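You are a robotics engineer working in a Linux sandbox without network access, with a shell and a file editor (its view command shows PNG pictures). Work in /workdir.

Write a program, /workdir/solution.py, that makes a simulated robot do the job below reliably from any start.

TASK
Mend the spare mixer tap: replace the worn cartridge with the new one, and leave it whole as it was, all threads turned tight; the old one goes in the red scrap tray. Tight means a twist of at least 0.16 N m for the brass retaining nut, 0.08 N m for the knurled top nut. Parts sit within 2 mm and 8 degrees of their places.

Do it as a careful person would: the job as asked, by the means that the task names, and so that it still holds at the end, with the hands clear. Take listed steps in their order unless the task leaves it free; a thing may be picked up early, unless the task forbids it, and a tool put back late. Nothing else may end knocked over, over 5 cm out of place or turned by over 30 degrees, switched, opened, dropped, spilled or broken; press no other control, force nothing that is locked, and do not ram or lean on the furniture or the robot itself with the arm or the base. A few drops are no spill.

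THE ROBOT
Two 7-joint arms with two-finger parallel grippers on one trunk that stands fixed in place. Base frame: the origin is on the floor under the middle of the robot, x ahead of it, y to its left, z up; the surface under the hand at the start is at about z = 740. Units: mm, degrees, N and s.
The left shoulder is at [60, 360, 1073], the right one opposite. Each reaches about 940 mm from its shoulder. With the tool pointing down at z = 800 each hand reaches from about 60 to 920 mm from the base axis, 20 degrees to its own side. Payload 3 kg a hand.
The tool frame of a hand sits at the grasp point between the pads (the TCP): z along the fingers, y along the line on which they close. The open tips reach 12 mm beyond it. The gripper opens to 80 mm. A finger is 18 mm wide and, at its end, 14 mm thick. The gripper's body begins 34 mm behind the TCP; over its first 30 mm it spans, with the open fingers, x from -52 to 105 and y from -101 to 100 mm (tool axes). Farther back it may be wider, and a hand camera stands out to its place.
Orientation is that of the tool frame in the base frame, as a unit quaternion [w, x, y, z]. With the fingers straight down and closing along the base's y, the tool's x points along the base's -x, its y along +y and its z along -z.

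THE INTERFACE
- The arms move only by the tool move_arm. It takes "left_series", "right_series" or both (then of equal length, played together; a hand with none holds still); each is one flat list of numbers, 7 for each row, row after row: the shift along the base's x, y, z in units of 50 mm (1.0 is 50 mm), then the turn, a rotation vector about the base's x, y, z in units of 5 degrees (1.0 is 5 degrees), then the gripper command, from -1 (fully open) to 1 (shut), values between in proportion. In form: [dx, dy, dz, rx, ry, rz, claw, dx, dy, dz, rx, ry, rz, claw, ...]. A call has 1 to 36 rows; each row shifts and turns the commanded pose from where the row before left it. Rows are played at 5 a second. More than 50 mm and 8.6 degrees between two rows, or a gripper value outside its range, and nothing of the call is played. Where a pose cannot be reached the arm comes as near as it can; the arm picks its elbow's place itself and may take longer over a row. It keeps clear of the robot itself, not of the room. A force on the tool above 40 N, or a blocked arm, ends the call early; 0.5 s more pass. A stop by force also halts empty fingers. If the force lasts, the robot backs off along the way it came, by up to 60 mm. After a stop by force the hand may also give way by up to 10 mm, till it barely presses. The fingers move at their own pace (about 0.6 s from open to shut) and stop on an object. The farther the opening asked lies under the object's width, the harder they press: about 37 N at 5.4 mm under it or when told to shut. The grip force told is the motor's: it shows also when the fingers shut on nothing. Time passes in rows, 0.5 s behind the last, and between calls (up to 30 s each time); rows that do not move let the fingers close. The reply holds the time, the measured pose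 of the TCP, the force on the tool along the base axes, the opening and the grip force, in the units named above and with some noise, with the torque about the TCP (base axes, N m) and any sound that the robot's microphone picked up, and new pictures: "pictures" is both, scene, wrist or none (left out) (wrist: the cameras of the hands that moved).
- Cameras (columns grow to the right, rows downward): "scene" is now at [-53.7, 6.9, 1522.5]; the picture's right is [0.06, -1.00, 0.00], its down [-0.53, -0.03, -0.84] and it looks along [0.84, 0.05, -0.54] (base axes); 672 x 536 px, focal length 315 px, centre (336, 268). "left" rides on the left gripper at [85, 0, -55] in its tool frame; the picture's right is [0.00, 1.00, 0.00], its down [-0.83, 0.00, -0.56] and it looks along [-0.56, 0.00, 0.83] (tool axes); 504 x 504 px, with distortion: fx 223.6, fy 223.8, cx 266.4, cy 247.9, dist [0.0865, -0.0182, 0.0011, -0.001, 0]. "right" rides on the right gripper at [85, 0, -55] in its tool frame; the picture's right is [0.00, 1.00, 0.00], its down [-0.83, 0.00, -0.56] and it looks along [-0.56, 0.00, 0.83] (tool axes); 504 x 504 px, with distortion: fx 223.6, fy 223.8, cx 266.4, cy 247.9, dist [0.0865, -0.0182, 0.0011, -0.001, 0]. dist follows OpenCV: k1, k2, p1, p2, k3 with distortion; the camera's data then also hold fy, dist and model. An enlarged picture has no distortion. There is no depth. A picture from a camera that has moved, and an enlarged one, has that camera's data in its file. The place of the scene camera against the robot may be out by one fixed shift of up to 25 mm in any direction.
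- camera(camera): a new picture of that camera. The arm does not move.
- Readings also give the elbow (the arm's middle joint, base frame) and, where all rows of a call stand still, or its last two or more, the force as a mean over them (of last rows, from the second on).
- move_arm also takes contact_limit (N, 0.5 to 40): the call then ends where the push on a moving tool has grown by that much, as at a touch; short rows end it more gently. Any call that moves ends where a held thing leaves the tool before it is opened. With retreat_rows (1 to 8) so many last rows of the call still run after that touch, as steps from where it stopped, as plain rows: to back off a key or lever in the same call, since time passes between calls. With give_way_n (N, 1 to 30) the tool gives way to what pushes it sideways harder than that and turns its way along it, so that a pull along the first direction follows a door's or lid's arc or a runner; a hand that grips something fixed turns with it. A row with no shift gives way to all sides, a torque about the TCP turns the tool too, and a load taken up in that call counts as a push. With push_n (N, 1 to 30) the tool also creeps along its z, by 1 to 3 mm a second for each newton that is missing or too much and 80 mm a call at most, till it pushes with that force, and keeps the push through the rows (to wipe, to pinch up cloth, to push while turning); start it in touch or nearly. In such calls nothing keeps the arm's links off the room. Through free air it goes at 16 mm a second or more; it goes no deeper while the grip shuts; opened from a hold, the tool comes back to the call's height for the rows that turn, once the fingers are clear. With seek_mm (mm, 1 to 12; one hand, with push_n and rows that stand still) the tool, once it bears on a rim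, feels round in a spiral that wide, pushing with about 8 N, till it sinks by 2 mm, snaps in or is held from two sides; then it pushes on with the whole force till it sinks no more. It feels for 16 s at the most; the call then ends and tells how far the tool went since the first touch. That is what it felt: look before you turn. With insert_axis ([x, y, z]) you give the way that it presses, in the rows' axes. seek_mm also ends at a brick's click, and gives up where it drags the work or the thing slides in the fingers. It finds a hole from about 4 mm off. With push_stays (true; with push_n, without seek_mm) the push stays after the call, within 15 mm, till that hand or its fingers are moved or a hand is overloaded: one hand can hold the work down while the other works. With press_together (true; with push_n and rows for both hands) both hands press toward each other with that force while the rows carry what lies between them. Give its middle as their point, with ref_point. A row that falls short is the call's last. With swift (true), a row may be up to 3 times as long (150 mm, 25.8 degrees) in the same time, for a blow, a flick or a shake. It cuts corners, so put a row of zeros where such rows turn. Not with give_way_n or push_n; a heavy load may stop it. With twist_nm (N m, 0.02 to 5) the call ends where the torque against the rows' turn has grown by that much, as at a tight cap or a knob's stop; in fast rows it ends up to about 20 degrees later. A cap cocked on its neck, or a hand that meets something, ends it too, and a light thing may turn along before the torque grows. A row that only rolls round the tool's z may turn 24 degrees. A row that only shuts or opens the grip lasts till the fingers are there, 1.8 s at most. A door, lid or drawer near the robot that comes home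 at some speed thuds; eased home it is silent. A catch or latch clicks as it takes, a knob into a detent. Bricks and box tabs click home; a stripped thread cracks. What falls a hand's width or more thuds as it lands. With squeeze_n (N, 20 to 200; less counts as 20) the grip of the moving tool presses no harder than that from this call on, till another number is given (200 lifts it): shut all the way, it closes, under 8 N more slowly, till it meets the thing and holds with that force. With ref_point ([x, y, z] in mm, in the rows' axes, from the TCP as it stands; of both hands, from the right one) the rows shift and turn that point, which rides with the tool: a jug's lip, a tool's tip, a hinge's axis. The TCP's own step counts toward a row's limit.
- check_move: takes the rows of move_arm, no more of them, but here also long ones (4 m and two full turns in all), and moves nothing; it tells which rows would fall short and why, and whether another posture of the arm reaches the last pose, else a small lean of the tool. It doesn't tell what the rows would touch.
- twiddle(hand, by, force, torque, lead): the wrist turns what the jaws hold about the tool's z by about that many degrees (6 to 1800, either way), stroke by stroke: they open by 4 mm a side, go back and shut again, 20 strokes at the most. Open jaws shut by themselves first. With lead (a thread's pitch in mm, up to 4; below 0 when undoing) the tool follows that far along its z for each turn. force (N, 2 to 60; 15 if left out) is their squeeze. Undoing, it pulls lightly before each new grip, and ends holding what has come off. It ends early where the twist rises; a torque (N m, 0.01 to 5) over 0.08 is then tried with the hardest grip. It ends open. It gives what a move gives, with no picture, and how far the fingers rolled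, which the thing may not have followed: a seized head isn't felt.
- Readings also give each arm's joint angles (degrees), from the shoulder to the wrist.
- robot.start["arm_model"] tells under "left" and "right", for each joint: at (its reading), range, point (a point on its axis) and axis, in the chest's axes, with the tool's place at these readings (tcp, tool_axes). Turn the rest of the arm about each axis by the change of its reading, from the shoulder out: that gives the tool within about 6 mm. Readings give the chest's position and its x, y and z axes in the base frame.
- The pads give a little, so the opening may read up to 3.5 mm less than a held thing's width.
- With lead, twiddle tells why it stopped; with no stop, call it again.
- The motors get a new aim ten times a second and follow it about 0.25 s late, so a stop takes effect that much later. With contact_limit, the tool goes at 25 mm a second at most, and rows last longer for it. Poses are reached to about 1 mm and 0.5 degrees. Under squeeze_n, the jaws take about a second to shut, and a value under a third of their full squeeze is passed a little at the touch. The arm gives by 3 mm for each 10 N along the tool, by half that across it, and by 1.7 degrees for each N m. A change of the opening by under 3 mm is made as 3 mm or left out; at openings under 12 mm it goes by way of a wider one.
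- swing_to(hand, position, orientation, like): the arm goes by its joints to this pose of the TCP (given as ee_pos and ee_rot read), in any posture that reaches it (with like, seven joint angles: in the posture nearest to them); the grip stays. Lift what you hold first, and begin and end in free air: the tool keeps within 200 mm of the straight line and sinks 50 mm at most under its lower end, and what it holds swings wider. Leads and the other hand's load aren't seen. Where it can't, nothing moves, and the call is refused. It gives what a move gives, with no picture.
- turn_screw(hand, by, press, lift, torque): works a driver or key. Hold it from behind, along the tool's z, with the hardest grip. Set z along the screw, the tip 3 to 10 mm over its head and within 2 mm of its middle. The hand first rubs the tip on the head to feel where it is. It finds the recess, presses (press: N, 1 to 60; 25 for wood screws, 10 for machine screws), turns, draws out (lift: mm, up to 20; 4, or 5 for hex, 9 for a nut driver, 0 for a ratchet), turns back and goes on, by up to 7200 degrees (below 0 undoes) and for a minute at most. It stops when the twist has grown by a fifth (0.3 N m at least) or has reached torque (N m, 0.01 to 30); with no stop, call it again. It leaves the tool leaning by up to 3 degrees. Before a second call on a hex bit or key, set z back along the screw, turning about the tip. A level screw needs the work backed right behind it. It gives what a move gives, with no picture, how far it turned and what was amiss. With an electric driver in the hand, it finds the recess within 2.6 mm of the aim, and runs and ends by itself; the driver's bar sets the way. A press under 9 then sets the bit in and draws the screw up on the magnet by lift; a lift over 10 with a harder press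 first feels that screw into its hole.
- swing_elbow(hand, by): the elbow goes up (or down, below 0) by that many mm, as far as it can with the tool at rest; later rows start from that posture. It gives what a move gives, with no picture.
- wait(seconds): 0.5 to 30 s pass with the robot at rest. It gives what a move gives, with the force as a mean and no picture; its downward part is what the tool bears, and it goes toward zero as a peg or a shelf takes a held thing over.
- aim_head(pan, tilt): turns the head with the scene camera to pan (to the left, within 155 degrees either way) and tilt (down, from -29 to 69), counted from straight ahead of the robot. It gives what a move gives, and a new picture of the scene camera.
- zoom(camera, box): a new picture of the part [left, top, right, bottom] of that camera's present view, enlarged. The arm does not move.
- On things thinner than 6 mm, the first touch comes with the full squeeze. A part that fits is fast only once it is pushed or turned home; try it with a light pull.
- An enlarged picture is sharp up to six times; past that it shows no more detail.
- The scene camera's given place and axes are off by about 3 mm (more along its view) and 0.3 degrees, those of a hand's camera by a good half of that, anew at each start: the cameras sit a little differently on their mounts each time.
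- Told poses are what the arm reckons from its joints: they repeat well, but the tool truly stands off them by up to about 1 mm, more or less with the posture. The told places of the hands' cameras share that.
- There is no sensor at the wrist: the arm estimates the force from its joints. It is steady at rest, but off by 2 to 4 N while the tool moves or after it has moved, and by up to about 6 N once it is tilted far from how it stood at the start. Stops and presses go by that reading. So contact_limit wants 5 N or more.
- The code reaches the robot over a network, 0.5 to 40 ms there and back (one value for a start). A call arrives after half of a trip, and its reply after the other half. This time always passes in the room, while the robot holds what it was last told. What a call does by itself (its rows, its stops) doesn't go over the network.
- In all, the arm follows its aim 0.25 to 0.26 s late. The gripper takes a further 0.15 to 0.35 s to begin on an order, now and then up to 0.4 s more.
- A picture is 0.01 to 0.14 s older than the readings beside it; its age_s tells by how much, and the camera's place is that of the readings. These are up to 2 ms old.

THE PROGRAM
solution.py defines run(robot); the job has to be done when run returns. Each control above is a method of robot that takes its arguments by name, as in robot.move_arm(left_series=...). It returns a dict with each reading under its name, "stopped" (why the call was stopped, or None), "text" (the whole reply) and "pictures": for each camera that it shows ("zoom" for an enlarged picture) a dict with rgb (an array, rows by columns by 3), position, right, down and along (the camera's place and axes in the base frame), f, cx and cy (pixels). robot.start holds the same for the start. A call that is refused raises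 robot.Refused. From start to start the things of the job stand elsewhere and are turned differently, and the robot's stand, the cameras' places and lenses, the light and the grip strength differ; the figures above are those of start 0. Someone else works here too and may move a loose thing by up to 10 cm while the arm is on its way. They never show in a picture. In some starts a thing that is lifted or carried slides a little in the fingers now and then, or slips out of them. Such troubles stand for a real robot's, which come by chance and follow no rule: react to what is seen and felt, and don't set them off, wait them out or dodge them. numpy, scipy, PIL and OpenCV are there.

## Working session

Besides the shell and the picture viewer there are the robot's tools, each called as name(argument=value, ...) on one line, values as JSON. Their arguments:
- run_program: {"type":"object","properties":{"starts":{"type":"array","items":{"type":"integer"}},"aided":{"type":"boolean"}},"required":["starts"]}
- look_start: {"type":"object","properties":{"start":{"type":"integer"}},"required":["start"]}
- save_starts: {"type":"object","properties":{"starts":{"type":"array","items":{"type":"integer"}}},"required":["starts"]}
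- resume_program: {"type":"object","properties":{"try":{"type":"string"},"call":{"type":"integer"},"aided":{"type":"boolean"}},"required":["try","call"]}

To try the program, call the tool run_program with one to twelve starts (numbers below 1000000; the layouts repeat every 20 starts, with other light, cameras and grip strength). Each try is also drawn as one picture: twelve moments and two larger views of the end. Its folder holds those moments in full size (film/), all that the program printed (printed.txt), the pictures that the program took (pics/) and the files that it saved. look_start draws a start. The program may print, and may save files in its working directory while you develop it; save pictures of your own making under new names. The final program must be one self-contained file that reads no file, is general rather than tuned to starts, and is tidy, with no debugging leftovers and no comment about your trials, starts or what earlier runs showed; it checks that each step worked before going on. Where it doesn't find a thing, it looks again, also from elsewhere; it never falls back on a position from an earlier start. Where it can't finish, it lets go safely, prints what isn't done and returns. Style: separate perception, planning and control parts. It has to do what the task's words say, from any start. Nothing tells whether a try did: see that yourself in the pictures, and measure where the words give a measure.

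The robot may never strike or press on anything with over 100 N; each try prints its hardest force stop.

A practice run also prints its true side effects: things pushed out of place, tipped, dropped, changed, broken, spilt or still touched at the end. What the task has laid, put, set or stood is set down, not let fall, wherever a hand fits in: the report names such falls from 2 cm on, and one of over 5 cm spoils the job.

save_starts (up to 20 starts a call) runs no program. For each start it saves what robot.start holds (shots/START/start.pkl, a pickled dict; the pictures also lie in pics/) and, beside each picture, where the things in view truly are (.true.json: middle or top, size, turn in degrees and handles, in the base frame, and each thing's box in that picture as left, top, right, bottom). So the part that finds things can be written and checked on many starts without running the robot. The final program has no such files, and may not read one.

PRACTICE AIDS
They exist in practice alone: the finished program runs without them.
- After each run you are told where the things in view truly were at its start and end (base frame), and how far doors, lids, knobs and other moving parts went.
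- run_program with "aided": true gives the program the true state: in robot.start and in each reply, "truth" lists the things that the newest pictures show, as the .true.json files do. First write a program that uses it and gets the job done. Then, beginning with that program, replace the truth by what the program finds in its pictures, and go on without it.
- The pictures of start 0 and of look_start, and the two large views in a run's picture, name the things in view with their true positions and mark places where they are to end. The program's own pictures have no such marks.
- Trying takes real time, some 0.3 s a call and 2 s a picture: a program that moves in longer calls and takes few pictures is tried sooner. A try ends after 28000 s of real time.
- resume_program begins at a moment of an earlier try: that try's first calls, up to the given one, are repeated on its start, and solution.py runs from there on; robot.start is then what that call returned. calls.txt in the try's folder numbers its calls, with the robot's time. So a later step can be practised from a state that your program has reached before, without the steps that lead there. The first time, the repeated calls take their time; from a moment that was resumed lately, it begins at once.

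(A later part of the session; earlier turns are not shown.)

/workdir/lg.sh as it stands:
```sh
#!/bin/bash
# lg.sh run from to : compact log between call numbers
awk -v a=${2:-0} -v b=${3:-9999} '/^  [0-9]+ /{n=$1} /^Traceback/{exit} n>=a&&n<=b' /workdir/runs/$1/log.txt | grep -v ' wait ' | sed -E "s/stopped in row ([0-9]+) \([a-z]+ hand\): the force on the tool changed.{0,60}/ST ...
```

```bash
cd /workdir && for s in 3 4 6; do echo == $s; W=170 ./lg.sh 061_start$s | sed -n '/^DROP/,$p' | grep '^!\|= grip\|= held\|= exam\|truth\|DROP\|RESULT\|held_pose\|squeeze\|STOPF' | tail -34; done
```

```text
== 3
 #101 held_pose<check_load score 0.29 [749.62 186.87 903.78] yaw 2.0 tilt 1.0 
 #102 held_pose<check_load score 0.79 [743.91 188.41 910.15] yaw 0.9 tilt 6.6 
 = held new cartridge [6.21 1.31 49.61] [1.79 7.93 2. ]
 #104 held_pose<check_load score 0.80 [743.87 188.44 910.1 ] yaw 1.2 tilt 6.7 
 = held new cartridge [6.24 1.34 49.65] [1.81 8.04 2.32]
 #108 held_pose<check_load score 0.70 [742.73 456.21 750.68] yaw -4.5 tilt 2.7 
 #109 held_pose<check_load score 0.73 [742.48 455.52 750.61] yaw 2.2 tilt 2.4 
 = held new cartridge [6.19 1.28 49.75] [1.38 8.71 -3.99]
 111 l n2 cl: 10 t 252.8 [744.9 454.7 799.8] yaw -0.8 tilt 8.3 q7 -10.5 F [0.1, -1.9, -1.4] Tz 0.34 w 25.1 g 38.8 [STOPF 2
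! set_down left something is in the way where the new cartridge is to stand
 #114 held_pose<check_load score 0.74 [744.82 456.59 749.73] yaw -4.2 tilt 2.9 
 = held new cartridge [7.3 1.24 49.56] [1.37 10.13 -3.49]
 #118 held_pose<check_load score 0.81 [546.21 313.7 763.45] yaw -5.0 tilt 1.4 
 = held new cartridge [7.34 1.16 49.22] [1.3 9.72 -4.45]
 121 l n36 cl: 7 t 267.2 [545.9 312.5 786.3] yaw -1.2 tilt 9.4 q7 7.5 F [0.5, -0.4, 0.4] Tz 0.13 w 25.1 g 39.0 [STOPF 5
 = grip left [546.72 313.53 790.17] yaw -5.5 tilt 0.0 spin, lean [0. 0.] open 44.8
 = grip left [546.1 313.12 790.71] yaw -1.8 tilt 0.0 spin, lean [-0. 0.] open 44.8
 132 l n1 squeeze_n: 200 t 281.8 [546. 313.6 789.8] yaw -1.6 tilt 0.1 q7 5.2 F [-0.4, -2.0, 0.3] Tz 0.13 w 24.9 g 39.3 
 #137 held_pose<check_load score 0.39 [749.9 188.12 906.18] yaw -3.1 tilt 4.8 
 #138 held_pose<check_load score 0.74 [745.19 188.84 910.29] yaw -3.8 tilt 5.2 
 = held new cartridge [5.09 0.06 49.11] [0.06 6.41 -2.73]
 #140 held_pose<check_load score 0.76 [745.07 188.87 910.37] yaw -3.7 tilt 5.2 
 = held new cartridge [5.22 0.08 49.03] [0.06 6.46 -2.62]
 #144 held_pose<check_load score 0.52 [545.02 313.21 741.54] yaw -3.3 tilt 3.8 
 #145 held_pose<check_load score 0.81 [548.84 312.67 741.99] yaw -4.3 tilt 8.5 
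 = held new cartridge [-2.83 -0.23 49.31] [-0.11 -3.02 -3.24]
 149 l n36 cl: 7 t 305.1 [546. 313. 784.9] yaw -0.7 tilt 3.1 q7 6.2 F [0.6, -0.2, -0.8] Tz 0.19 w 25.1 g 39.0 [STOPF 6
 = grip left [546.16 312.85 790.21] yaw -3.9 tilt 0.0 spin, lean [0. 0.] open 44.8
 = grip left [556.69 312.94 790.63] yaw -2.2 tilt 10.5 spin, lean [-0. 0.] open 44.8
 160 l n1 squeeze_n: 200 t 319.1 [556.4 312.6 791. ] yaw -2.3 tilt 10.7 q7 3.9 F [0.3, 0.2, -0.2] Tz -0.02 w 24.9 g 38.7 
 #165 held_pose<check_load score 0.37 [751.62 186.26 908.07] yaw 3.4 tilt 0.8 
 #166 held_pose<check_load score 0.79 [745.62 187.98 910.24] yaw 1.2 tilt 5.6 
 = held new cartridge [4.72 1.2 50.27] [1.64 6.69 2.37]
RESULT False
== 4
 #235 held_pose<check_load score 0.76 [813.07 122.64 900.69] yaw -8.6 tilt 0.2 
 = held new cartridge [0.17 0.25 52.31] [0.25 0.34 -3.12]
 #239 held_pose<check_load score 0.53 [839.63 379.04 743.76] yaw -20.4 tilt 0.3 
 #240 held_pose<check_load score 0.70 [840.96 377.49 742.93] yaw -7.9 tilt 2.1 
 = held new cartridge [-0.7 -1.46 51.66] [-2.04 -1.12 -2.29]
 244 l n36 cl: 7 t 482.4 [842.2 379.7 786.8] yaw -6.0 tilt 0.9 q7 -12.9 F [0.1, 0.1, 0.9] Tz -0.23 w 24.9 g 32.4 [STOPF 7
 = grip left [841.93 378.32 790.16] yaw -8.2 tilt 0.0 spin, lean [-0. 0.] open 44.8
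 = grip left [842.04 378.79 790.03] yaw -7.8 tilt 0.0 spin, lean [-0. 0.] open 44.8
 255 l n1 squeeze_n: 200 t 495.7 [842.3 379.2 789.8] yaw -7.9 tilt 0.3 q7 -14.8 F [1.4, 1.1, 2.5] Tz -0.26 w 24.9 g 31.8 
 #260 held_pose<check_load score 0.75 [813.72 121.11 900.71] yaw -3.3 tilt 0.7 
 = held new cartridge [1.19 -0.05 52.28] [-0.26 0.79 2.4 ]
 #262 held_pose<check_load score 0.78 [813.63 121.14 900.8 ] yaw -3.2 tilt 0.7 
 = held new cartridge [1.29 -0.03 52.18] [-0.26 0.82 2.58]
 #266 held_pose<check_load score 0.61 [840.51 380.34 743.53] yaw -14.5 tilt 0.7 
 #267 held_pose<check_load score 0.74 [840.58 379.24 743.24] yaw -6.6 tilt 1.7 
 = held new cartridge [0.08 -1.5 51.55] [-2.09 -0.81 -0.83]
 271 l n36 cl: 7 t 514.0 [842.9 378.8 786.5] yaw -5.8 tilt 0.8 q7 -12.5 F [0.6, 1.0, 3.6] Tz -0.22 w 24.9 g 32.9 [STOPF 6
 = grip left [841.94 377.36 790.16] yaw -6.7 tilt 0.0 spin, lean [-0. 0.] open 44.8
 = grip left [841.78 379.25 790.15] yaw -6.5 tilt 0.0 spin, lean [0. 0.] open 44.8
 282 l n1 squeeze_n: 200 t 527.7 [841.4 379.7 789.8] yaw -6.5 tilt 0.2 q7 -13.5 F [0.8, 0.4, 0.7] Tz -0.2 w 24.9 g 31.9 
 #287 held_pose<check_load score 0.75 [813.43 121.75 900.51] yaw -4.5 tilt 0.4 
 = held new cartridge [0.49 0.04 51.99] [-0.15 0.5 1.33]
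 #289 held_pose<check_load score 0.77 [813.42 121.79 900.57] yaw -3.7 tilt 0.4 
 = held new cartridge [0.5 0.07 51.92] [-0.14 0.47 2.19]
 #293 held_pose<check_load score 0.70 [841.92 380.25 741.89] yaw -10.8 tilt 1.3 
 #294 held_pose<check_load score 0.71 [841.94 379.65 741.72] yaw -8.4 tilt 1.5 
 = held new cartridge [-0.93 -0.07 52.01] [-0.24 -1.57 -5.35]
 298 l n36 cl: 7 t 546.4 [843.1 379.1 786.8] yaw -5.5 tilt 1.4 q7 -11.1 F [0.3, 0.7, 2.1] Tz -0.08 w 24.9 g 32.4 [STOPF 8
 = grip left [842.78 379.2 790.16] yaw -10.8 tilt 0.0 spin, lean [-0. 0.] open 44.8
 = grip left [841.23 379.1 790.22] yaw -10.4 tilt 0.0 spin, lean [0. 0.] open 44.8
 309 l n1 squeeze_n: 200 t 559.3 [841.9 378.7 789.6] yaw -10.4 tilt 0.2 q7 -16.1 F [-0.1, 1.3, 2.4] Tz -0.14 w 24.9 g 32.1 
 #314 held_pose<check_load score 0.77 [813.55 122.13 900.42] yaw -3.9 tilt 0.2 
 = held new cartridge [1.91 0.29 52.05] [0.13 1.02 2.09]
RESULT False
== 6
 #127 held_pose<check_load score 0.32 [754.9 72.37 910.49] yaw 5.1 tilt 0.5 
 #128 held_pose<check_load score 0.72 [750.34 74.03 911.67] yaw 2.7 tilt 5.2 
 = held new cartridge [5. 1.9 51.23] [2.38 5.89 3.33]
 #130 held_pose<check_load score 0.74 [750.32 73.98 911.66] yaw 1.1 tilt 5.2 
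 = held new cartridge [5.02 1.84 51.24] [2.3 5.92 1.73]
 #134 held_pose<check_load score 0.32 [747.83 350.79 753.3 ] yaw -6.0 tilt 3.6 
 #135 held_pose<check_load score 0.31 [750.64 347.99 743.74] yaw 2.6 tilt 11.8 
 = held new cartridge [5.02 1.84 51.24] [2.3 5.92 1.73]
 140 l n36 cl: 7 t 176.6 [752.8 345.4 794.2] yaw -0.4 tilt 5.7 q7 9.1 F [-1.4, -0.6, 0.5] Tz 0.09 w 25.1 g 35.1 [STOPF 5
 truth [([750.0, 345.0, 784.0], -88.0, 0)]
 = examined [694.18 333.48 752.54] 0.0 [719.5 286.02 758.24] yaw 91.9 tilt 59.3 121
 = examined [663.71 -598.68 752.54] 0.0 [701.35 -605.64 692.47] yaw -116.0 tilt 39.1 39
 = examined [726.01 -609.65 752.54] 0.0 [726.19 -614.88 821.49] yaw 12.3 tilt 4.7 175
 = examined [719.77 740.15 752.54] 0.0 [695.65 700.48 705.91] yaw 50.4 tilt 16.7 17
 = examined [752.81 345.72 772.54] 0.69 [749.82 344.58 742.88] yaw 1.6 tilt 0.0 0
 = grip left [749.82 344.58 798.38] yaw 1.6 tilt 0.0 spin, lean [-0. 0.] open 44.8
 = grip left [749.87 344.7 798.15] yaw 1.8 tilt 0.0 spin, lean [-0. 0.] open 44.8
 197 l n1 squeeze_n: 200 t 366.3 [750.5 344.5 798.4] yaw 2.1 tilt 0.4 q7 2.5 F [-0.9, 1.1, 1.5] Tz 0.15 w 24.9 g 35.5 
 #202 held_pose<check_load score 0.36 [754.75 71.33 910.12] yaw 8.5 tilt 1.4 
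 #203 held_pose<check_load score 0.72 [751.93 73.58 911.37] yaw 0.2 tilt 4.0 
 = held new cartridge [4.22 2.3 51.82] [2.84 4.69 0.1 ]
 #205 held_pose<check_load score 0.73 [751.81 73.55 911.48] yaw -0.7 tilt 4.0 
 = held new cartridge [4.33 2.27 51.7 ] [2.81 4.8 -0.8 ]
 #209 held_pose<check_load score 0.43 [748.91 351.31 753.16] yaw -15.5 tilt 3.4 
 #210 held_pose<check_load score 0.64 [751.69 349.32 750.3 ] yaw 2.2 tilt 1.4 
 = held new cartridge [1.88 -0.21 53.07] [-0.25 4.57 2.15]
 214 l n36 cl: 7 t 386.0 [750.5 345.6 793.6] yaw -0.4 tilt 4.8 q7 0.5 F [0.1, 0.0, -0.2] Tz 0.06 w 24.9 g 34.4 [STOPF 7
 = grip left [753.08 345.18 798.62] yaw 1.8 tilt 0.0 spin, lean [0. 0.] open 44.8
 = grip left [750.64 345.27 797.99] yaw -0.5 tilt 0.0 spin, lean [-0. 0.] open 44.8
 225 l n1 squeeze_n: 200 t 399.0 [750.5 345.4 797.5] yaw -0.6 tilt 0.2 q7 0.6 F [-1.2, -0.3, 1.3] Tz 0.05 w 24.9 g 34.9 
 #230 held_pose<check_load score 0.41 [756.46 72.47 909.5 ] yaw 0.3 tilt 1.6 
 #231 held_pose<check_load score 0.80 [751.14 74.39 911.94] yaw 0.4 tilt 5.2 
 = held new cartridge [4.57 1.38 50.47] [1.71 6.13 0.6 ]
RESULT False
```

```bash
cd /workdir && ls && cat build.sh && wc -l src/*.py && ls runs | tail -20
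```

```text
__pycache__
build.sh
dev
last.sh
lg.sh
mont.py
pics
runs
shots
solution.py
src
start0
tmp
#!/bin/bash
# build.sh [final | dev [extra.py] ]
cd /workdir
if [ "$1" = final ]; then cat src/*.py > solution.py; else cat src/*.py dev/wrap.py $2 > solution.py; fi
python3 -m py_compile solution.py && python3 -c "import solution" && wc -l solution.py
  114 src/10_head.py
  135 src/20_shape.py
  142 src/30_parts.py
   98 src/40_view.py
   88 src/50_fit.py
  274 src/55_eye.py
  391 src/60_plan.py
  280 src/70_arm.py
  382 src/80_job.py
 1904 total
060_start30
060_start31
060_start32
060_start33
060_start35
060_start36
060_start37
060_start38
060_start40
060_start74
060_start94
061_start0
061_start1
061_start2
061_start3
061_start4
061_start6
061_start7
061_start9
mock
```

```bash
cd /workdir && cat src/80_job.py
```

```text
# ======================================================================== the job

COVERS = (TOP_NUT, LEVER, DOME, BRASS_NUT)
TRIES = 14
LOOK_OPENING = 66.0


class Job:
    def __init__(self, robot):
        self.robot, self.bench = robot, Bench()
        self.arms = [Arm(robot, side) for side in ("left", "right")]        # the one that works on the tap comes first
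        self.eyes = {arm: Eye(robot, arm) for arm in self.arms}
        self.lookouts = []                  # arms and poses, each with its picture of the table as it was at first
        self.misses = Counter()             # part -> how often in a row it could not be found or picked up
        self.agenda = [*((self.remove, part) for part in COVERS), (self.scrap, WORN),
                       *((self.install, part) for part in (NEW, *COVERS[::-1])), (self.recheck, LEVER)]

    def other(self, arm):
        return self.arms[arm is self.arms[0]]

    def nearest(self, place):
        return min(self.arms, key=lambda arm: level_distance(arm.shoulder, place))

    def rest(self, arm, *busy):
        pose = rest_pose(arm, self.other(arm).aim.p, *busy)
        if norm(arm.aim.p - pose.p) > 20:
            with suppress(OutOfReach):
                arm.go(*plan_route(self.bench, arm, pose))
        if arm.contorted:
            arm.swing(pose)

    def get_ready(self, arm, goal):
        """Have the other arm out of the way, and this one in a posture that leaves its joints room."""
        self.rest(self.other(arm), goal.p)
        if arm.contorted:
            self.rest(arm)

    def travel(self, arm, goal):
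        self.get_ready(arm, goal)
        arm.go(*plan_route(self.bench, arm, goal), opening=None if arm.load else LOOK_OPENING)

    def can_travel(self, arm, goal, then):
        self.get_ready(arm, goal)
        return arm.reaches([*plan_route(self.bench, arm, goal), then])

    # ---------------------------------------------------------------- looking

    def survey(self):
        """Calibrate the cameras, and find the tap, the new cartridge and the scrap tray."""
        bench, uncalibrated = self.bench, set(self.arms)
        for poses in zip(*map(survey_poses, self.arms)):
            views = {}
            for arm, pose in zip(self.arms, poses):
                arm.go(pose)
                if arm in uncalibrated and self.eyes[arm].calibrate():
                    uncalibrated.remove(arm)
                views[arm] = self.eyes[arm].look(pose.at_height(bench.table).p + 60 * X, 330)
            bench.overviews += views.values()
            bench.tap = bench.tap or spot_tap(views.values(), bench.fitted, bench.table)
            for arm, view in views.items():
                bench.tray = bench.tray or spot_tray(self.eyes[arm], view, bench.table)
                bench.holder = bench.holder or spot_spare(self.eyes[arm], view, bench.table)
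            if bench.tap and bench.tray and bench.holder and not uncalibrated:
                bench.loose[NEW] = bench.holder
                self.arms.sort(key=lambda arm: unfitness(bench, arm))
                return
        raise Trouble("the tap, the new cartridge or the scrap tray is not to be seen")

    def look_out(self, arm, pose):
        self.travel(arm, pose)
        return self.eyes[arm].look(pose(70 * Z), 600)

    def note_table(self):
        """Take pictures of the table while nothing has been moved yet."""
        self.lookouts = [(arm, pose, self.look_out(arm, pose))
                         for arm in self.arms[::-1] for pose in lookout_poses(self.bench, arm)]
        self.bench.overviews += [view for *_, view in self.lookouts]

    def find_tap(self):
        """Hover over the tap and measure where it stands. Sightings that agree are averaged."""
        arm, bench = self.arms[0], self.bench
        for aside in (0, 0, 30, -30):
            self.travel(arm, within_reach(arm, bench.tap @ fingers_down([0, aside, OVER_TAP])))
            seen = measure_stand(self.eyes[arm], bench.fitted, bench.tap)
            if seen:
                change = twist_between(bench.tap, seen)
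                bench.tap = moved(bench.tap, change / 4) if norm(change) < 2.2 else seen
                if norm(change) < 15:
                    return
        raise Trouble("the tap is not to be seen")

    def inspect(self, part):
        """Measure a part at the top of the tap; gives its pose, or None if it is not there."""
        self.find_tap()
        bench, view = self.bench, self.eyes[self.arms[0]].look(self.bench.tap(150 * Z), 40)
        bench.tap = measure_neck(view, bench.fitted, bench.tap)
        pose = measure_fitted(view, part, bench.fitted, bench.tap)
        if pose:
            bench.forget(part)
            bench.fitted[part] = bench.tap.inverse() @ pose
        return pose

    def measure(self, arm, part, just_found=False):
        """Measure a loose part from where the hand is."""
        known = self.bench.loose[part]
        pose = measure_loose(self.close_view(arm, known(part.middle), part.radius + 18, part), part, known)
        if not (pose or just_found):
            raise Lost(part, known.p, "is not where it was")
        self.bench.loose[part] = pose or known

    def close_view(self, arm, place, radius, part):
        """A picture in which to look for a part on the table, with allowance for what the other things hide."""
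        bench, view = self.bench, self.eyes[arm].look(place, radius)
        others = [(other.shape, pose) for other, pose in bench.loose.items() if other is not part]
        view.erase(TRAY_SHAPE, bench.tray)
        for shape, pose in ((tap_shape(bench.fitted, True), bench.tap), *others):
            if level_distance(pose.p, place) < radius + 110:
                view.erase(shape, pose)
                view.blocker.join(shape, pose, edges=False)
        return view

    def find_tray(self, arm):
        bench, eye = self.bench, self.eyes[arm]
        for aside in (0, 60, -60):
            self.travel(arm, within_reach(arm, fingers_down(bench.tray.p + [-50, aside, OVER_TAP])))
            tray = spot_tray(eye, eye.look(bench.tray.p, 260), bench.table)
            if tray:
                bench.tray = tray
                return
        raise Trouble("the scrap tray is not to be seen")

    def examine(self, part, place):
        """The best fit of a part that may lie anyhow near a place."""
        arm, bench, views = self.nearest(place), self.bench, []
        for viewpoint in close_viewpoints(bench, place, self.misses[part]):
            self.travel(arm, within_reach(arm, viewpoint))
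            views.append(self.close_view(arm, place, 80, part))
        levels = [TRAY_FLOOR / 2, PLATE_TOP][:2 if level_distance(place, bench.tap.p) < 140 else 1]
        return fit_stray(views, part, place, np.add(bench.table, levels))

    def hunt(self, part):
        """Look for a lost part on the tap, and wherever the table no longer looks as it did at first."""
        bench, last, sightings, fit = self.bench, self.bench.lost[part], [], Fit(None, 0.0)
        if level_distance(last, bench.tap.p) < 60 and self.inspect(part):
            return
        for arm, pose, before in self.lookouts[::-1]:
            now = self.look_out(arm, pose)
            sightings += changes(before, now, bench.tap, bench.expected_changes() + self.eyes[arm].finger_corners())
        for place in places_to_search(bench, sightings, last):
            if fit.score < FAIR:
                with suppress(OutOfReach):
                    fit = max(fit, self.examine(part, place), key=lambda found: found.score)
        if fit.score < LIKELY:
            self.misses[part] += 1
            raise Trouble(f"the {part.name} is nowhere to be seen")
        bench.forget(part)
        bench.loose[part] = fit.pose
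        bench.strays.add(part)

    def check_load(self, arm):
        """Measure how the part sits in the fingers."""
        pose = self.eyes[arm].held_pose()
        arm.load_pose, arm.load_seen = pose or arm.load_pose, bool(pose)
        if not pose:
            arm.play([0.0])

    # ---------------------------------------------------------------- handling

    def take_off(self, part):
        arm, bench, pose = self.arms[0], self.bench, self.inspect(part)
        if not pose:
            raise Lost(part, bench.tap.p, "is not on the tap")
        rise, spin = bench.fitted[part].p[2] - part.seat, bench.tap.yaw - pose.yaw
        arm.grasp(grip_on(part, pose, spin - wrap(spin, part.period) if part.period else spin))
        if part.pitch:
            unscrew(arm, max(60, 360 * (part.turns - max(0, rise - 0.6) / part.pitch)), bench.table + OVER_TAP)
        elif not arm.draw_out(bench.table + OVER_TAP, 21):
            raise Trouble(f"the {part.name} does not come off")
        bench.forget(part)
        return arm

    def choose_grip(self, part, arms):
        """The best grip that an arm can get to. One that has failed twice makes way for the next."""
        for arm, grip in itertools.islice(plan_grips(self.bench, arms, part), (self.misses[part] - 1) // 2 % 3, 40):
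            if self.can_travel(arm, grip.standoff(20), grip.tool):
                return arm, grip
        raise Trouble(f"there is no room for a hand at the {part.name}")

    def pick_up(self, part, arms):
        bench, just_found = self.bench, part in self.bench.strays
        bench.strays.discard(part)
        self.misses[part] += 1
        arm, grip = self.choose_grip(part, arms)
        self.travel(arm, grip.standoff(20))
        self.measure(arm, part, just_found)
        arm, grip = self.choose_grip(part, [arm])
        if norm(rotvec(grip.tool.R @ arm.aim.R.T)) > 15:
            self.travel(arm, grip.standoff(20))
        arm.grasp(grip)
        if not arm.draw_out(arm.aim.p[2] + (22 if grip.tool.tilt > 160 else 6), 15):
            raise Trouble(f"the {part.name} is stuck")
        bench.forget(part)
        self.misses[part] = 0
        return arm

    def take(self, part, arm):
        """Take a part from where it is; gives the arm that holds it. That is this one if it can be,
        unless the part lies on its head and has to be handed over to it."""
        for holder in self.arms:
            if holder.load is part:
                return holder
        if part in self.bench.fitted:
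            return self.take_off(part)
        arms = [arm, self.other(arm)]
        return self.pick_up(part, arms[::-1] if self.bench.loose[part].tilt > 135 else arms)

    def choose_rest(self, arm, place):
        for tool in plan_rest(self.bench, arm, place):
            if self.can_travel(arm, tool.shifted(HOVER * Z), tool):
                return tool
        self.bench.taken.append(place)
        raise Trouble(f"the {arm.load.name} cannot be brought to its place")

    def set_down(self, arm, place):
        """Lower the load till it bears on its place, and let go. One that hangs askew swings level on the way."""
        part, bench = arm.load, self.bench
        self.travel(arm, self.choose_rest(arm, place).shifted(HOVER * Z))
        self.check_load(arm)
        goal = self.choose_rest(arm, place)
        if norm(rotvec(goal.R @ arm.aim.R.T)) > 8 or arm.aim.p[2] < goal.p[2] + 10:
            self.travel(arm, goal.shifted(HOVER * Z))
        if not arm.feel(goal.shifted(3 * Z), 10, 5):
            arm.feel(goal.at_height(place[2] + 4), 7, 1)
        elif arm.load_seen and arm.pose.p[2] > goal.p[2] + 8:
            bench.taken.append(place)
            raise Trouble(f"something is in the way where the {part.name} is to stand")
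        bench.loose[part] = settled(part, arm.pose @ arm.load_pose, place[2])
        arm.withdraw()

    def park(self, arm, *others):
        """Set the load down on the table, within reach of the other arms given, and be sure of how it lies."""
        part, place = arm.load, parking_place(self.bench, arm, *others)
        self.set_down(arm, place)
        if self.bench.loose[part].tilt > 5 or not arm.load_seen:
            self.bench.lose(part, place)
            self.hunt(part)

    def hand_over(self, giver):
        """Pass a part that was taken upside down to the other hand; gives the arm that holds it then."""
        part, taker = giver.load, self.other(giver)
        self.travel(giver, plan_handover(self.bench, giver)[0])
        self.check_load(giver)
        if not can_hand_over(giver):
            return giver
        offer, meeting = plan_handover(self.bench, giver)
        giver.go(offer)
        taker.go(meeting @ Pose(-150 * Z), meeting @ Pose(-45 * Z), opening=LOOK_OPENING)
        giver.settle()
        expected = giver.pose @ giver.load_pose
        fit = fit_part(self.eyes[taker].look(expected(part.middle), part.radius + 18), part, expected, span=5)
        if fit.score < FAINT:
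            raise Trouble(f"the {part.name} is not held out as it should be")
        taker.grasp(grip_on(part, fit.pose, (fit.pose.inverse() @ meeting).yaw))
        giver.free_place = giver.aim(-120 * Z)
        giver.withdraw()
        return taker

    def fetch(self, arm, part):
        """Get a part into this arm's hand, by way of the table if it lies wrong or out of that arm's reach."""
        for _ in range(5):
            holder = self.take(part, arm)
            if can_hand_over(holder):
                holder = self.hand_over(holder)
            if holder is arm and has_working_grip(arm):
                return
            self.park(holder, arm)
        raise Trouble(f"the {part.name} cannot be gripped as it has to be")

    # ---------------------------------------------------------------- steps

    def remove(self, part):
        bench, arm = self.bench, self.arms[0]
        if part not in bench.loose or (part in bench.strays and bench.is_in_the_way(part)):
            self.park(self.take(part, arm), arm)

    def scrap(self, part):
        bench, nearest = self.bench, self.nearest(self.bench.tray.p)
        if part in bench.strays or not bench.in_tray(part):
            arm = self.take(part, nearest)
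            if not reaches_tray(bench, arm):
                self.park(arm, nearest)
                arm = self.take(part, nearest)
            self.find_tray(arm)
            self.set_down(arm, scrap_place(bench, arm))
        self.find_tray(nearest)
        self.measure(nearest, part)
        if not bench.in_tray(part):
            raise Trouble(f"the {part.name} is not in the scrap tray")

    def install(self, part):
        arm, bench = self.arms[0], self.bench
        self.fetch(arm, part)
        self.find_tap()
        self.check_load(arm)
        if not has_working_grip(arm):
            raise Trouble(f"the {part.name} has shifted in the fingers")
        seat, goal = plan_fitting(bench, arm)
        self.travel(arm, goal.at_height(arm.aim.p[2]))
        bench.fitted[part] = seat
        put_on(arm, goal)
        if part.pitch:
            screw_on(arm, bench.tap((part.seat + part.grip) * Z))
        arm.withdraw()
        if part.snaps and not arm.heard_snap:
            snap_home(arm, part, bench.tap @ Pose(seat.p))
        if not self.inspect(part):
            raise Lost(part, bench.tap.p, "did not stay on the tap")
        if not bench.is_home(part):
            raise Trouble(f"the {part.name} is not home")

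    def recheck(self, part):
        """Tightening the top nut can drag the part under it aside; then both are put on once more."""
        if self.inspect(part) and not self.bench.is_home(part):
            self.agenda += [(self.remove, TOP_NUT), (self.install, part), (self.install, TOP_NUT)]

    def stand_clear(self):
        for arm in self.arms:
            self.rest(arm)

    # ---------------------------------------------------------------- recovery

    def free_hands(self, empty=True):
        """Bring both hands back to free air. What rests on something is let go; what does not is set down or kept."""
        bench = self.bench
        for arm in sorted(self.arms, key=lambda arm: arm.load is not None):
            if arm.load in bench.fitted and arm.draw_out(bench.table + OVER_TAP, 10):
                bench.forget(arm.load)
            if not arm.load or arm.load in (*bench.fitted, *bench.loose):
                arm.withdraw()
                continue
            self.check_load(arm)
            if empty:
                self.park(arm)

    def attempt(self, step, *arguments):
        """Do a step, recovering from what goes wrong; tells whether it worked."""
        for retry in range(TRIES):
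            try:
                if retry:
                    self.free_hands(empty=retry % 3 == 0)
                    for part in list(self.bench.lost):
                        self.hunt(part)
                step(*arguments)
                return True
            except (Trouble, self.robot.Refused) as trouble:
                print(f"Setback: {trouble}")
                if isinstance(trouble, Lost):
                    self.bench.lose(trouble.part, trouble.place)
        return False

    def give_up(self):
        for step in (self.free_hands, self.stand_clear):
            try:
                step()
            except (Trouble, self.robot.Refused) as trouble:
                print(f"While clearing the hands: {trouble}")

    def run(self):
        agenda = self.agenda
        if self.attempt(self.survey) and self.attempt(self.note_table):
            while agenda and self.attempt(*agenda[0]):
                del agenda[0]
            if agenda or not self.attempt(self.stand_clear):
                self.give_up()
        undone = ", ".join(f"{step.__name__} the {part.name}" for step, part in agenda)
        print(f"Not done: {undone}." if agenda else "The tap is mended, and the worn cartridge is in the scrap tray.")


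def run(robot):
    Job(robot).run()
```

```bash
cd /workdir && ./build.sh final && cp solution.py tmp/final_062.py && cat src/10_head.py src/70_arm.py
```

```text
1904 solution.py
"""Replace the cartridge of the spare mixer tap.

Perception fits three-dimensional edge models of the parts to the hand cameras' pictures.
Planning picks arms, grips, resting places and paths. Control moves the arms and feels for
contact. The job at the end of the file strings these together and checks every step.
Lengths are in mm, angles in degrees, forces in N and torques in N m.
"""
import functools
import itertools
from collections import Counter
from contextlib import suppress
from dataclasses import dataclass, field

import cv2
import numpy as np
from scipy.spatial import KDTree
from scipy.spatial.transform import Rotation

X, Y, Z = np.eye(3)


class Trouble(Exception):
    """A step did not work out."""


class OutOfReach(Trouble):
    """An arm fell short of a pose."""


class Lost(Trouble):
    """A part is gone from the place where it should be."""

    def __init__(self, part, place, how):
        super().__init__(f"the {part.name} {how}")
        self.part, self.place = part, place


# ======================================================================== geometry

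def turn(axis, degrees):
    return Rotation.from_rotvec(np.asarray(axis, float) * degrees, degrees=True).as_matrix()


def rotvec(matrix):
    return Rotation.from_matrix(matrix).as_rotvec(degrees=True)


def norm(vector):
    return float(np.linalg.norm(vector))


def unit(vectors):
    vectors = np.asarray(vectors, float)
    return vectors / np.maximum(np.linalg.norm(vectors, axis=-1, keepdims=True), 1e-9)


def wrap(angle, period=360.0):
    return (angle + period / 2) % period - period / 2


def level_distance(a, b):
    return norm((np.asarray(a) - b)[:2])


def angle_between(a, b):
    return float(np.degrees(np.arccos(np.clip(unit(a) @ unit(b), -1, 1))))


class Pose:
    """A place p and an orientation R. Poses compose with @ and map points when called."""

    def __init__(self, p=(0, 0, 0), R=np.eye(3)):
        self.p, self.R = np.array(p, float), np.array(R, float)

    def __call__(self, points):
        return np.asarray(points, float) @ self.R.T + self.p

    def __matmul__(self, other):
        return Pose(self(other.p), self.R @ other.R)

    def inverse(self):
        return Pose(-self.p @ self.R, self.R.T)

    def shifted(self, by):
        return Pose(self.p + by, self.R)

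    def at_height(self, z):
        return Pose([self.p[0], self.p[1], z], self.R)

    @property
    def yaw(self):
        return float(np.degrees(np.arctan2(-self.R[0, 1], self.R[1, 1])))

    @property
    def tilt(self):
        return angle_between(self.R[:, 2], Z)


def moved(pose, twist):
    """The pose after a shift and a turn, given as six numbers in the base frame."""
    return Pose(pose.p + twist[:3], turn(twist[3:], 1) @ pose.R)


def twist_between(start, end):
    return np.r_[end.p - start.p, rotvec(end.R @ start.R.T)]


def upright(p, yaw=0.0):
    return Pose(p, turn(Z, yaw))


def fingers_down(p, yaw=0.0, pitch=0.0):
    """A tool pose; a positive pitch swings the fingers away from the camera's side."""
    return Pose(p, turn(Z, yaw) @ turn(Y, 180 - pitch))


# ======================================================================== control

FULL_SQUEEZE, FIRMEST_PUSH = 200, 35
GIVE = 0.7           # mm that the aim has to lead the tool for each newton
HEX_TORQUE, KNURL_TORQUE, LOOSENING_TORQUE = 0.5, 0.12, 0.9
USUAL_POSTURE = [0, -12, 0, 130, 0, 60, 0]
MOST_ROWS = 36


def helix(start, degrees, rise=0.0, step=23.0):
    """Rolls round the tool's axis, anticlockwise as seen from behind the hand if positive.
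    The rise comes in steps that are large enough for the arm to follow."""
    shares, back = np.linspace(0, 1, int(np.ceil(abs(degrees) / step)) + 1)[1:], -start.R[:, 2]
    return [moved(start, np.r_[back * 0.2 * round(5 * rise * share), back * degrees * share]) for share in shares]


class Arm:
    """One arm. Rows are steps of the commanded pose, so that is tracked beside the readings."""

    def __init__(self, robot, side):
        self.robot, self.side, self.reply = robot, side, robot.start
        model = robot.start["arm_model"][side]
        self.shoulder = robot.start["chest position"] + np.array(model["point"][0]) @ robot.start["chest axes"]
        self.sign, self.wrist_sense = np.sign(self.shoulder[1]), -np.sign(np.dot(model["axis"][-1], model["tool_axes"][2]))
        self.wrist_range = np.sort(np.multiply(self.wrist_sense, model["range"][-1]))
        self.aim, self.opening, self.at_rest = self.pose, FULL_OPENING, True
        self.free_place, self.free_wrist = self.aim.p, self.wrist
        self.load, self.load_pose, self.load_seen = None, None, False
        self.fell_short, self.heard_snap = False, False

    def reading(self, name):
        return self.reply[f"{self.side}_{name}"]

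    @property
    def pose(self):
        return Pose(self.reading("ee_pos"), Rotation.from_quat(np.roll(self.reading("ee_rot"), -1)).as_matrix())

    @property
    def width(self):
        return self.reading("width")

    @property
    def push(self):
        return self.reading("ft_force")[2]

    @property
    def wrist(self):
        """The last joint's angle, anticlockwise as seen from behind the hand. The two arms are mirror images."""
        return self.wrist_sense * self.reading("joint angles")[-1]

    @property
    def roll_room(self):
        """How far the wrist can still roll anticlockwise and clockwise."""
        return self.wrist_range[1] - 12 - self.wrist, self.wrist - self.wrist_range[0] - 12

    @property
    def contorted(self):
        angles = self.reading("joint angles")
        return self.fell_short or abs(angles[0]) > 70 or abs(angles[2]) > 55

    def _series(self, plan):
        """The rows for a list of poses and jaw openings, with the aim and the opening at which they end."""
        rows, aim, opening = [], self.aim, self.opening
        for entry in plan:
            goal, opening = (entry, opening) if isinstance(entry, Pose) else (aim, entry)
            rows += [*twist_between(aim, goal) / (50, 50, 50, 5, 5, 5), 1 - 2 * opening / FULL_OPENING]
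            aim = goal
        return {f"{self.side}_series": [float(x) for x in rows]}, aim, opening

    def reaches(self, corners):
        try:
            return "fall short" not in self.robot.check_move(**self._series(corners)[0])["text"]
        except self.robot.Refused:
            return False

    def play(self, plan, **options):
        """Run through poses and jaw openings; tells whether a limit among the options ended that early."""
        for first in range(0, len(plan), MOST_ROWS):
            series, aim, opening = self._series(plan[first:first + MOST_ROWS])
            self.reply = self.robot.move_arm(**series, **options)
            stopped, short = self.reply["stopped"], "out of reach" in self.reply["text"]
            self.aim, self.opening, self.at_rest = self.pose if stopped or short else aim, opening, False
            self.heard_snap |= "snap" in self.reply.get("heard", "")
            self.check_hold()
            if stopped and ("asked" in stopped or ("contact_limit" in options and "force" in stopped)):
                return True
            if short:
                self.fell_short = True
                raise OutOfReach(f"the {self.side} arm fell short of its goal")
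            if stopped:
                raise Trouble(f"the {self.side} arm was {stopped}")
        return False

    def check_hold(self):
        """Make sure that shut jaws still hold their load."""
        if self.load and not self.opening:
            if self.reading("grip_force") < 10:
                self.reply = self.robot.move_arm(**self._series([0.0])[0])
            if self.width < 3:
                part, self.load = self.load, None
                raise Lost(part, self.pose.p, "slipped out of the fingers")

    def settle(self):
        """Let the arm come to rest in free air, and bring the tracked aim in line with the reading."""
        if not self.at_rest:
            self.reply, self.at_rest = self.robot.wait(seconds=0.5), True
            error = twist_between(self.aim, self.pose)
            self.aim = moved(self.aim, error * (1.0 if np.abs(error).max() > 1.2 else 0.4))
            self.check_hold()

    def swing(self, pose):
        """Go by the joints to a pose high in free air, ending in the usual posture."""
        orientation = np.roll(Rotation.from_matrix(pose.R).as_quat(), 1).tolist()
        with suppress(self.robot.Refused):
            self.reply = self.robot.swing_to(hand=self.side, position=pose.p.tolist(), orientation=orientation, like=USUAL_POSTURE)
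        self.aim, self.at_rest, self.fell_short = self.pose, False, False
        self.free_place, self.free_wrist = self.aim.p, self.wrist

    def go(self, *corners, opening=None):
        """Move through free air."""
        plan, start = [] if opening in (None, self.opening) else [opening], self.aim
        for corner in corners:
            plan, start = plan + line(start, corner, 30 if self.load else 48), corner
        try:
            self.play(plan)
        finally:
            self.free_place, self.free_wrist = self.aim.p, self.wrist

    def withdraw(self):
        """Let go, and draw the hand back to where it last stood in free air.
        The jaws pause when they are just ajar, since a light part can cling to a pad for a moment."""
        if self.load:
            self.load = None
            self.play([self.width + 3.2] * 6)
        clear = Pose(self.free_place, self.aim.R)
        way = [*line(self.aim, clear, 25), *helix(clear, self.free_wrist - self.wrist)]
        with suppress(OutOfReach):
            self.play([min(FULL_OPENING, self.width + 16), *way])

    def feel(self, goal, limit, step=4.0):
        """Go slowly to the goal; tells whether a push of `limit` stopped the hand on the way.
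        The push counts from the start of a call, so the whole way has to fit into one."""
        step = max(step, norm(goal.p - self.aim.p) / MOST_ROWS)
        return self.play(line(self.aim, goal, step, turn_step=3.0), contact_limit=limit)

    def press(self, goal, force, till_snap):
        """Push down, step by step, till the push has reached `force`, or till a snap is heard or the tool rests on the goal.
        The arm gives mostly at the shoulder, so the aim leads on a slant that keeps the tool itself on the vertical."""
        out, z, relief, resting = goal.p - self.shoulder, self.aim.p[2], min(0.0, self.push), 0
        slant = out * (1, 1, 0) * out[2] / (out[:2] @ out[:2])
        while self.push - relief < force and z > goal.p[2] - GIVE * force - 4:
            step, height = np.clip(GIVE * (force + relief - self.push), 1.0, 2.5), self.pose.p[2]
            z -= step
            stopped = self.feel(goal.at_height(z).shifted(max(0.0, height - z - step / 2) * slant), 20)
            resting += height - 0.3 < self.pose.p[2] < goal.p[2] + 0.5
            if stopped or (self.heard_snap if till_snap else resting > 1):
                return

    def wiggle(self):
        """Circle and roll to and fro a little, keeping most of the push."""
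        eased = self.aim.shifted((self.pose.p - self.aim.p) / 3)
        self.play([moved(eased, np.sin(a) * np.array([0.8 * np.cos(3 * a), 0.8 * np.sin(3 * a), 0, 0, 0, 8]))
                   for a in np.linspace(0, 2 * np.pi, 30)], contact_limit=20)

    def roll(self, degrees, rise=0.0, step=23.0, **options):
        return self.play(helix(self.aim, degrees, rise, step), **options)

    def grasp(self, grip):
        """Slide the open fingers over a part from straight behind the grip, and shut them."""
        part = grip.part
        self.go(grip.standoff(8), opening=grip.opening)
        self.settle()
        if self.feel(grip.tool, 10) and norm(self.pose.p - grip.tool.p) > 3:
            raise Trouble(f"the fingers met something on the way to the {part.name}")
        self.play([0.0], squeeze_n=FULL_SQUEEZE)
        if not -2.5 < self.width - part.width < 11:
            raise Trouble(f"the fingers shut to {self.width:.1f} mm, which is not the {part.name}")
        self.load, self.load_pose, self.load_seen = part, self.pose.inverse() @ grip.target, True

    def regrip(self, degrees, place=None):
        """Open, roll the wrist, and shut again on the same nut; if a place is given, stand upright there."""
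        start = self.aim if place is None else fingers_down(place, self.aim.yaw)
        self.play([self.load.width + 13, *line(self.aim, start, 10), *helix(start, degrees), 0.0], squeeze_n=FULL_SQUEEZE)
        if abs(self.width - self.load.width) > 2.5:
            raise Trouble(f"the fingers did not find the {self.load.name} again")

    def twiddle(self, degrees, torque):
        """Turn the nut on between light fingers; gives how far they rolled till the twist rose, or None."""
        self.reply = self.robot.twiddle(hand=self.side, by=degrees, torque=torque, lead=self.load.pitch)
        self.aim = self.pose
        return self.reply["fingers rolled"] if self.reply["stopped"] else None

    def draw_out(self, height, limit):
        """Lift the load straight up, gently at first; tells whether it came."""
        first = self.aim.shifted(min(limit * GIVE + 6, height - self.aim.p[2]) * Z)
        return not self.play(line(self.aim, first, 1.5) + line(first, first.at_height(height), 5), contact_limit=limit)


def put_on(arm, goal):
    """Lower the held part along the tap's axis, and press it onto its seat or the start of its thread.
    A part that catches is wiggled, and so is the cartridge always, for its pins to find their holes."""
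    part, home, arm.heard_snap = arm.load, False, False
    goal = goal.shifted(part.pitch * part.turns * Z)
    arm.settle()
    if not arm.feel(goal.shifted((part.stroke + 2) * Z), 12, 3):
        for wiggle in (False, True, True):
            if wiggle:
                arm.wiggle()
            arm.press(goal, part.push, part.snaps)
            home = arm.pose.p[2] < goal.p[2] + (1.5 if part.pitch else 2.5)
            if home and (wiggle or part is not NEW):
                break
        arm.feel(goal.at_height(arm.pose.p[2]), 40)
    if not home:
        raise Trouble(f"the {part.name} does not go on")


def snap_home(arm, part, pose):
    """Press on a part's top with the fingertips, which is firmer than a grip on its sides."""
    goal = pose @ fingers_down((part.height + FINGER_TIPS - 1) * Z)
    arm.go(goal.shifted(8 * Z), opening=part.width / 2 + 2)
    arm.settle()
    arm.press(goal, FIRMEST_PUSH, till_snap=True)
    arm.feel(goal.shifted(2 * Z), 40)
    arm.withdraw()


def unscrew(arm, degrees, height):
    """Turn the gripped nut off its thread, which should take `degrees`, and lift it to the given height."""
    nut, angle = arm.load, 0.0
    lead, high = nut.pitch / 360, min(arm.roll_room[0], 90)
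    for total in (degrees, 360, 360, 360):
        for stroke in split_turn(total, high - angle + arm.roll_room[1]):
            if arm.roll(high - angle, (high - angle) * lead, twist_nm=LOOSENING_TORQUE):
                raise Trouble(f"the {nut.name} does not turn")
            arm.regrip(-stroke)
            angle = high - stroke
        arm.roll(min(45, high) - angle, (45 - angle) * lead + 0.5, twist_nm=LOOSENING_TORQUE)
        angle, rest = min(45, high), arm.aim
        if arm.draw_out(height, 10):
            return
        arm.feel(rest, 10)
    raise Trouble(f"the {nut.name} does not come off its thread")


def screw_on(arm, seated):
    """Run the nut, which rests on its thread, down and tighten it; `seated` is the TCP's place then."""
    nut = arm.load
    left, lead = 360.0 * nut.turns, nut.pitch / 360
    while left > 60:
        arm.regrip(arm.roll_room[0] // 60 * 60, seated + lead * left * Z)
        stroke = min(arm.roll_room[1], left - 50)
        if arm.roll(-stroke, -stroke * lead - 0.4, twist_nm=HEX_TORQUE):
            break
        left -= stroke
    if not (tighten_hexagon if nut.period else tighten_knurl)(arm, seated):
        raise Trouble(f"the {nut.name} does not get tight")


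def tighten_hexagon(arm, seated):
    """Turn slowly till the twist has risen, and make sure that it does so again at once."""
    for _ in range(5):
        if arm.roll_room[1] < 130:
            arm.regrip(arm.roll_room[0] // 60 * 60, seated)
        if arm.roll(40 - arm.roll_room[1], -0.4, 8, twist_nm=HEX_TORQUE) and arm.roll(-30, 0, 3, twist_nm=HEX_TORQUE):
            return True
    return False


def tighten_knurl(arm, seated):
    """Turn till the twist rises at once, then on with the hardest grip, which slips at twice the twist asked."""
    for _ in range(5):
        rolled = arm.twiddle(400, KNURL_TORQUE)
        arm.regrip(min(arm.roll_room[0], 120), seated)
        if rolled is not None and rolled < 30:
            arm.roll(-60, 0, 8)
            return True
    return False
```

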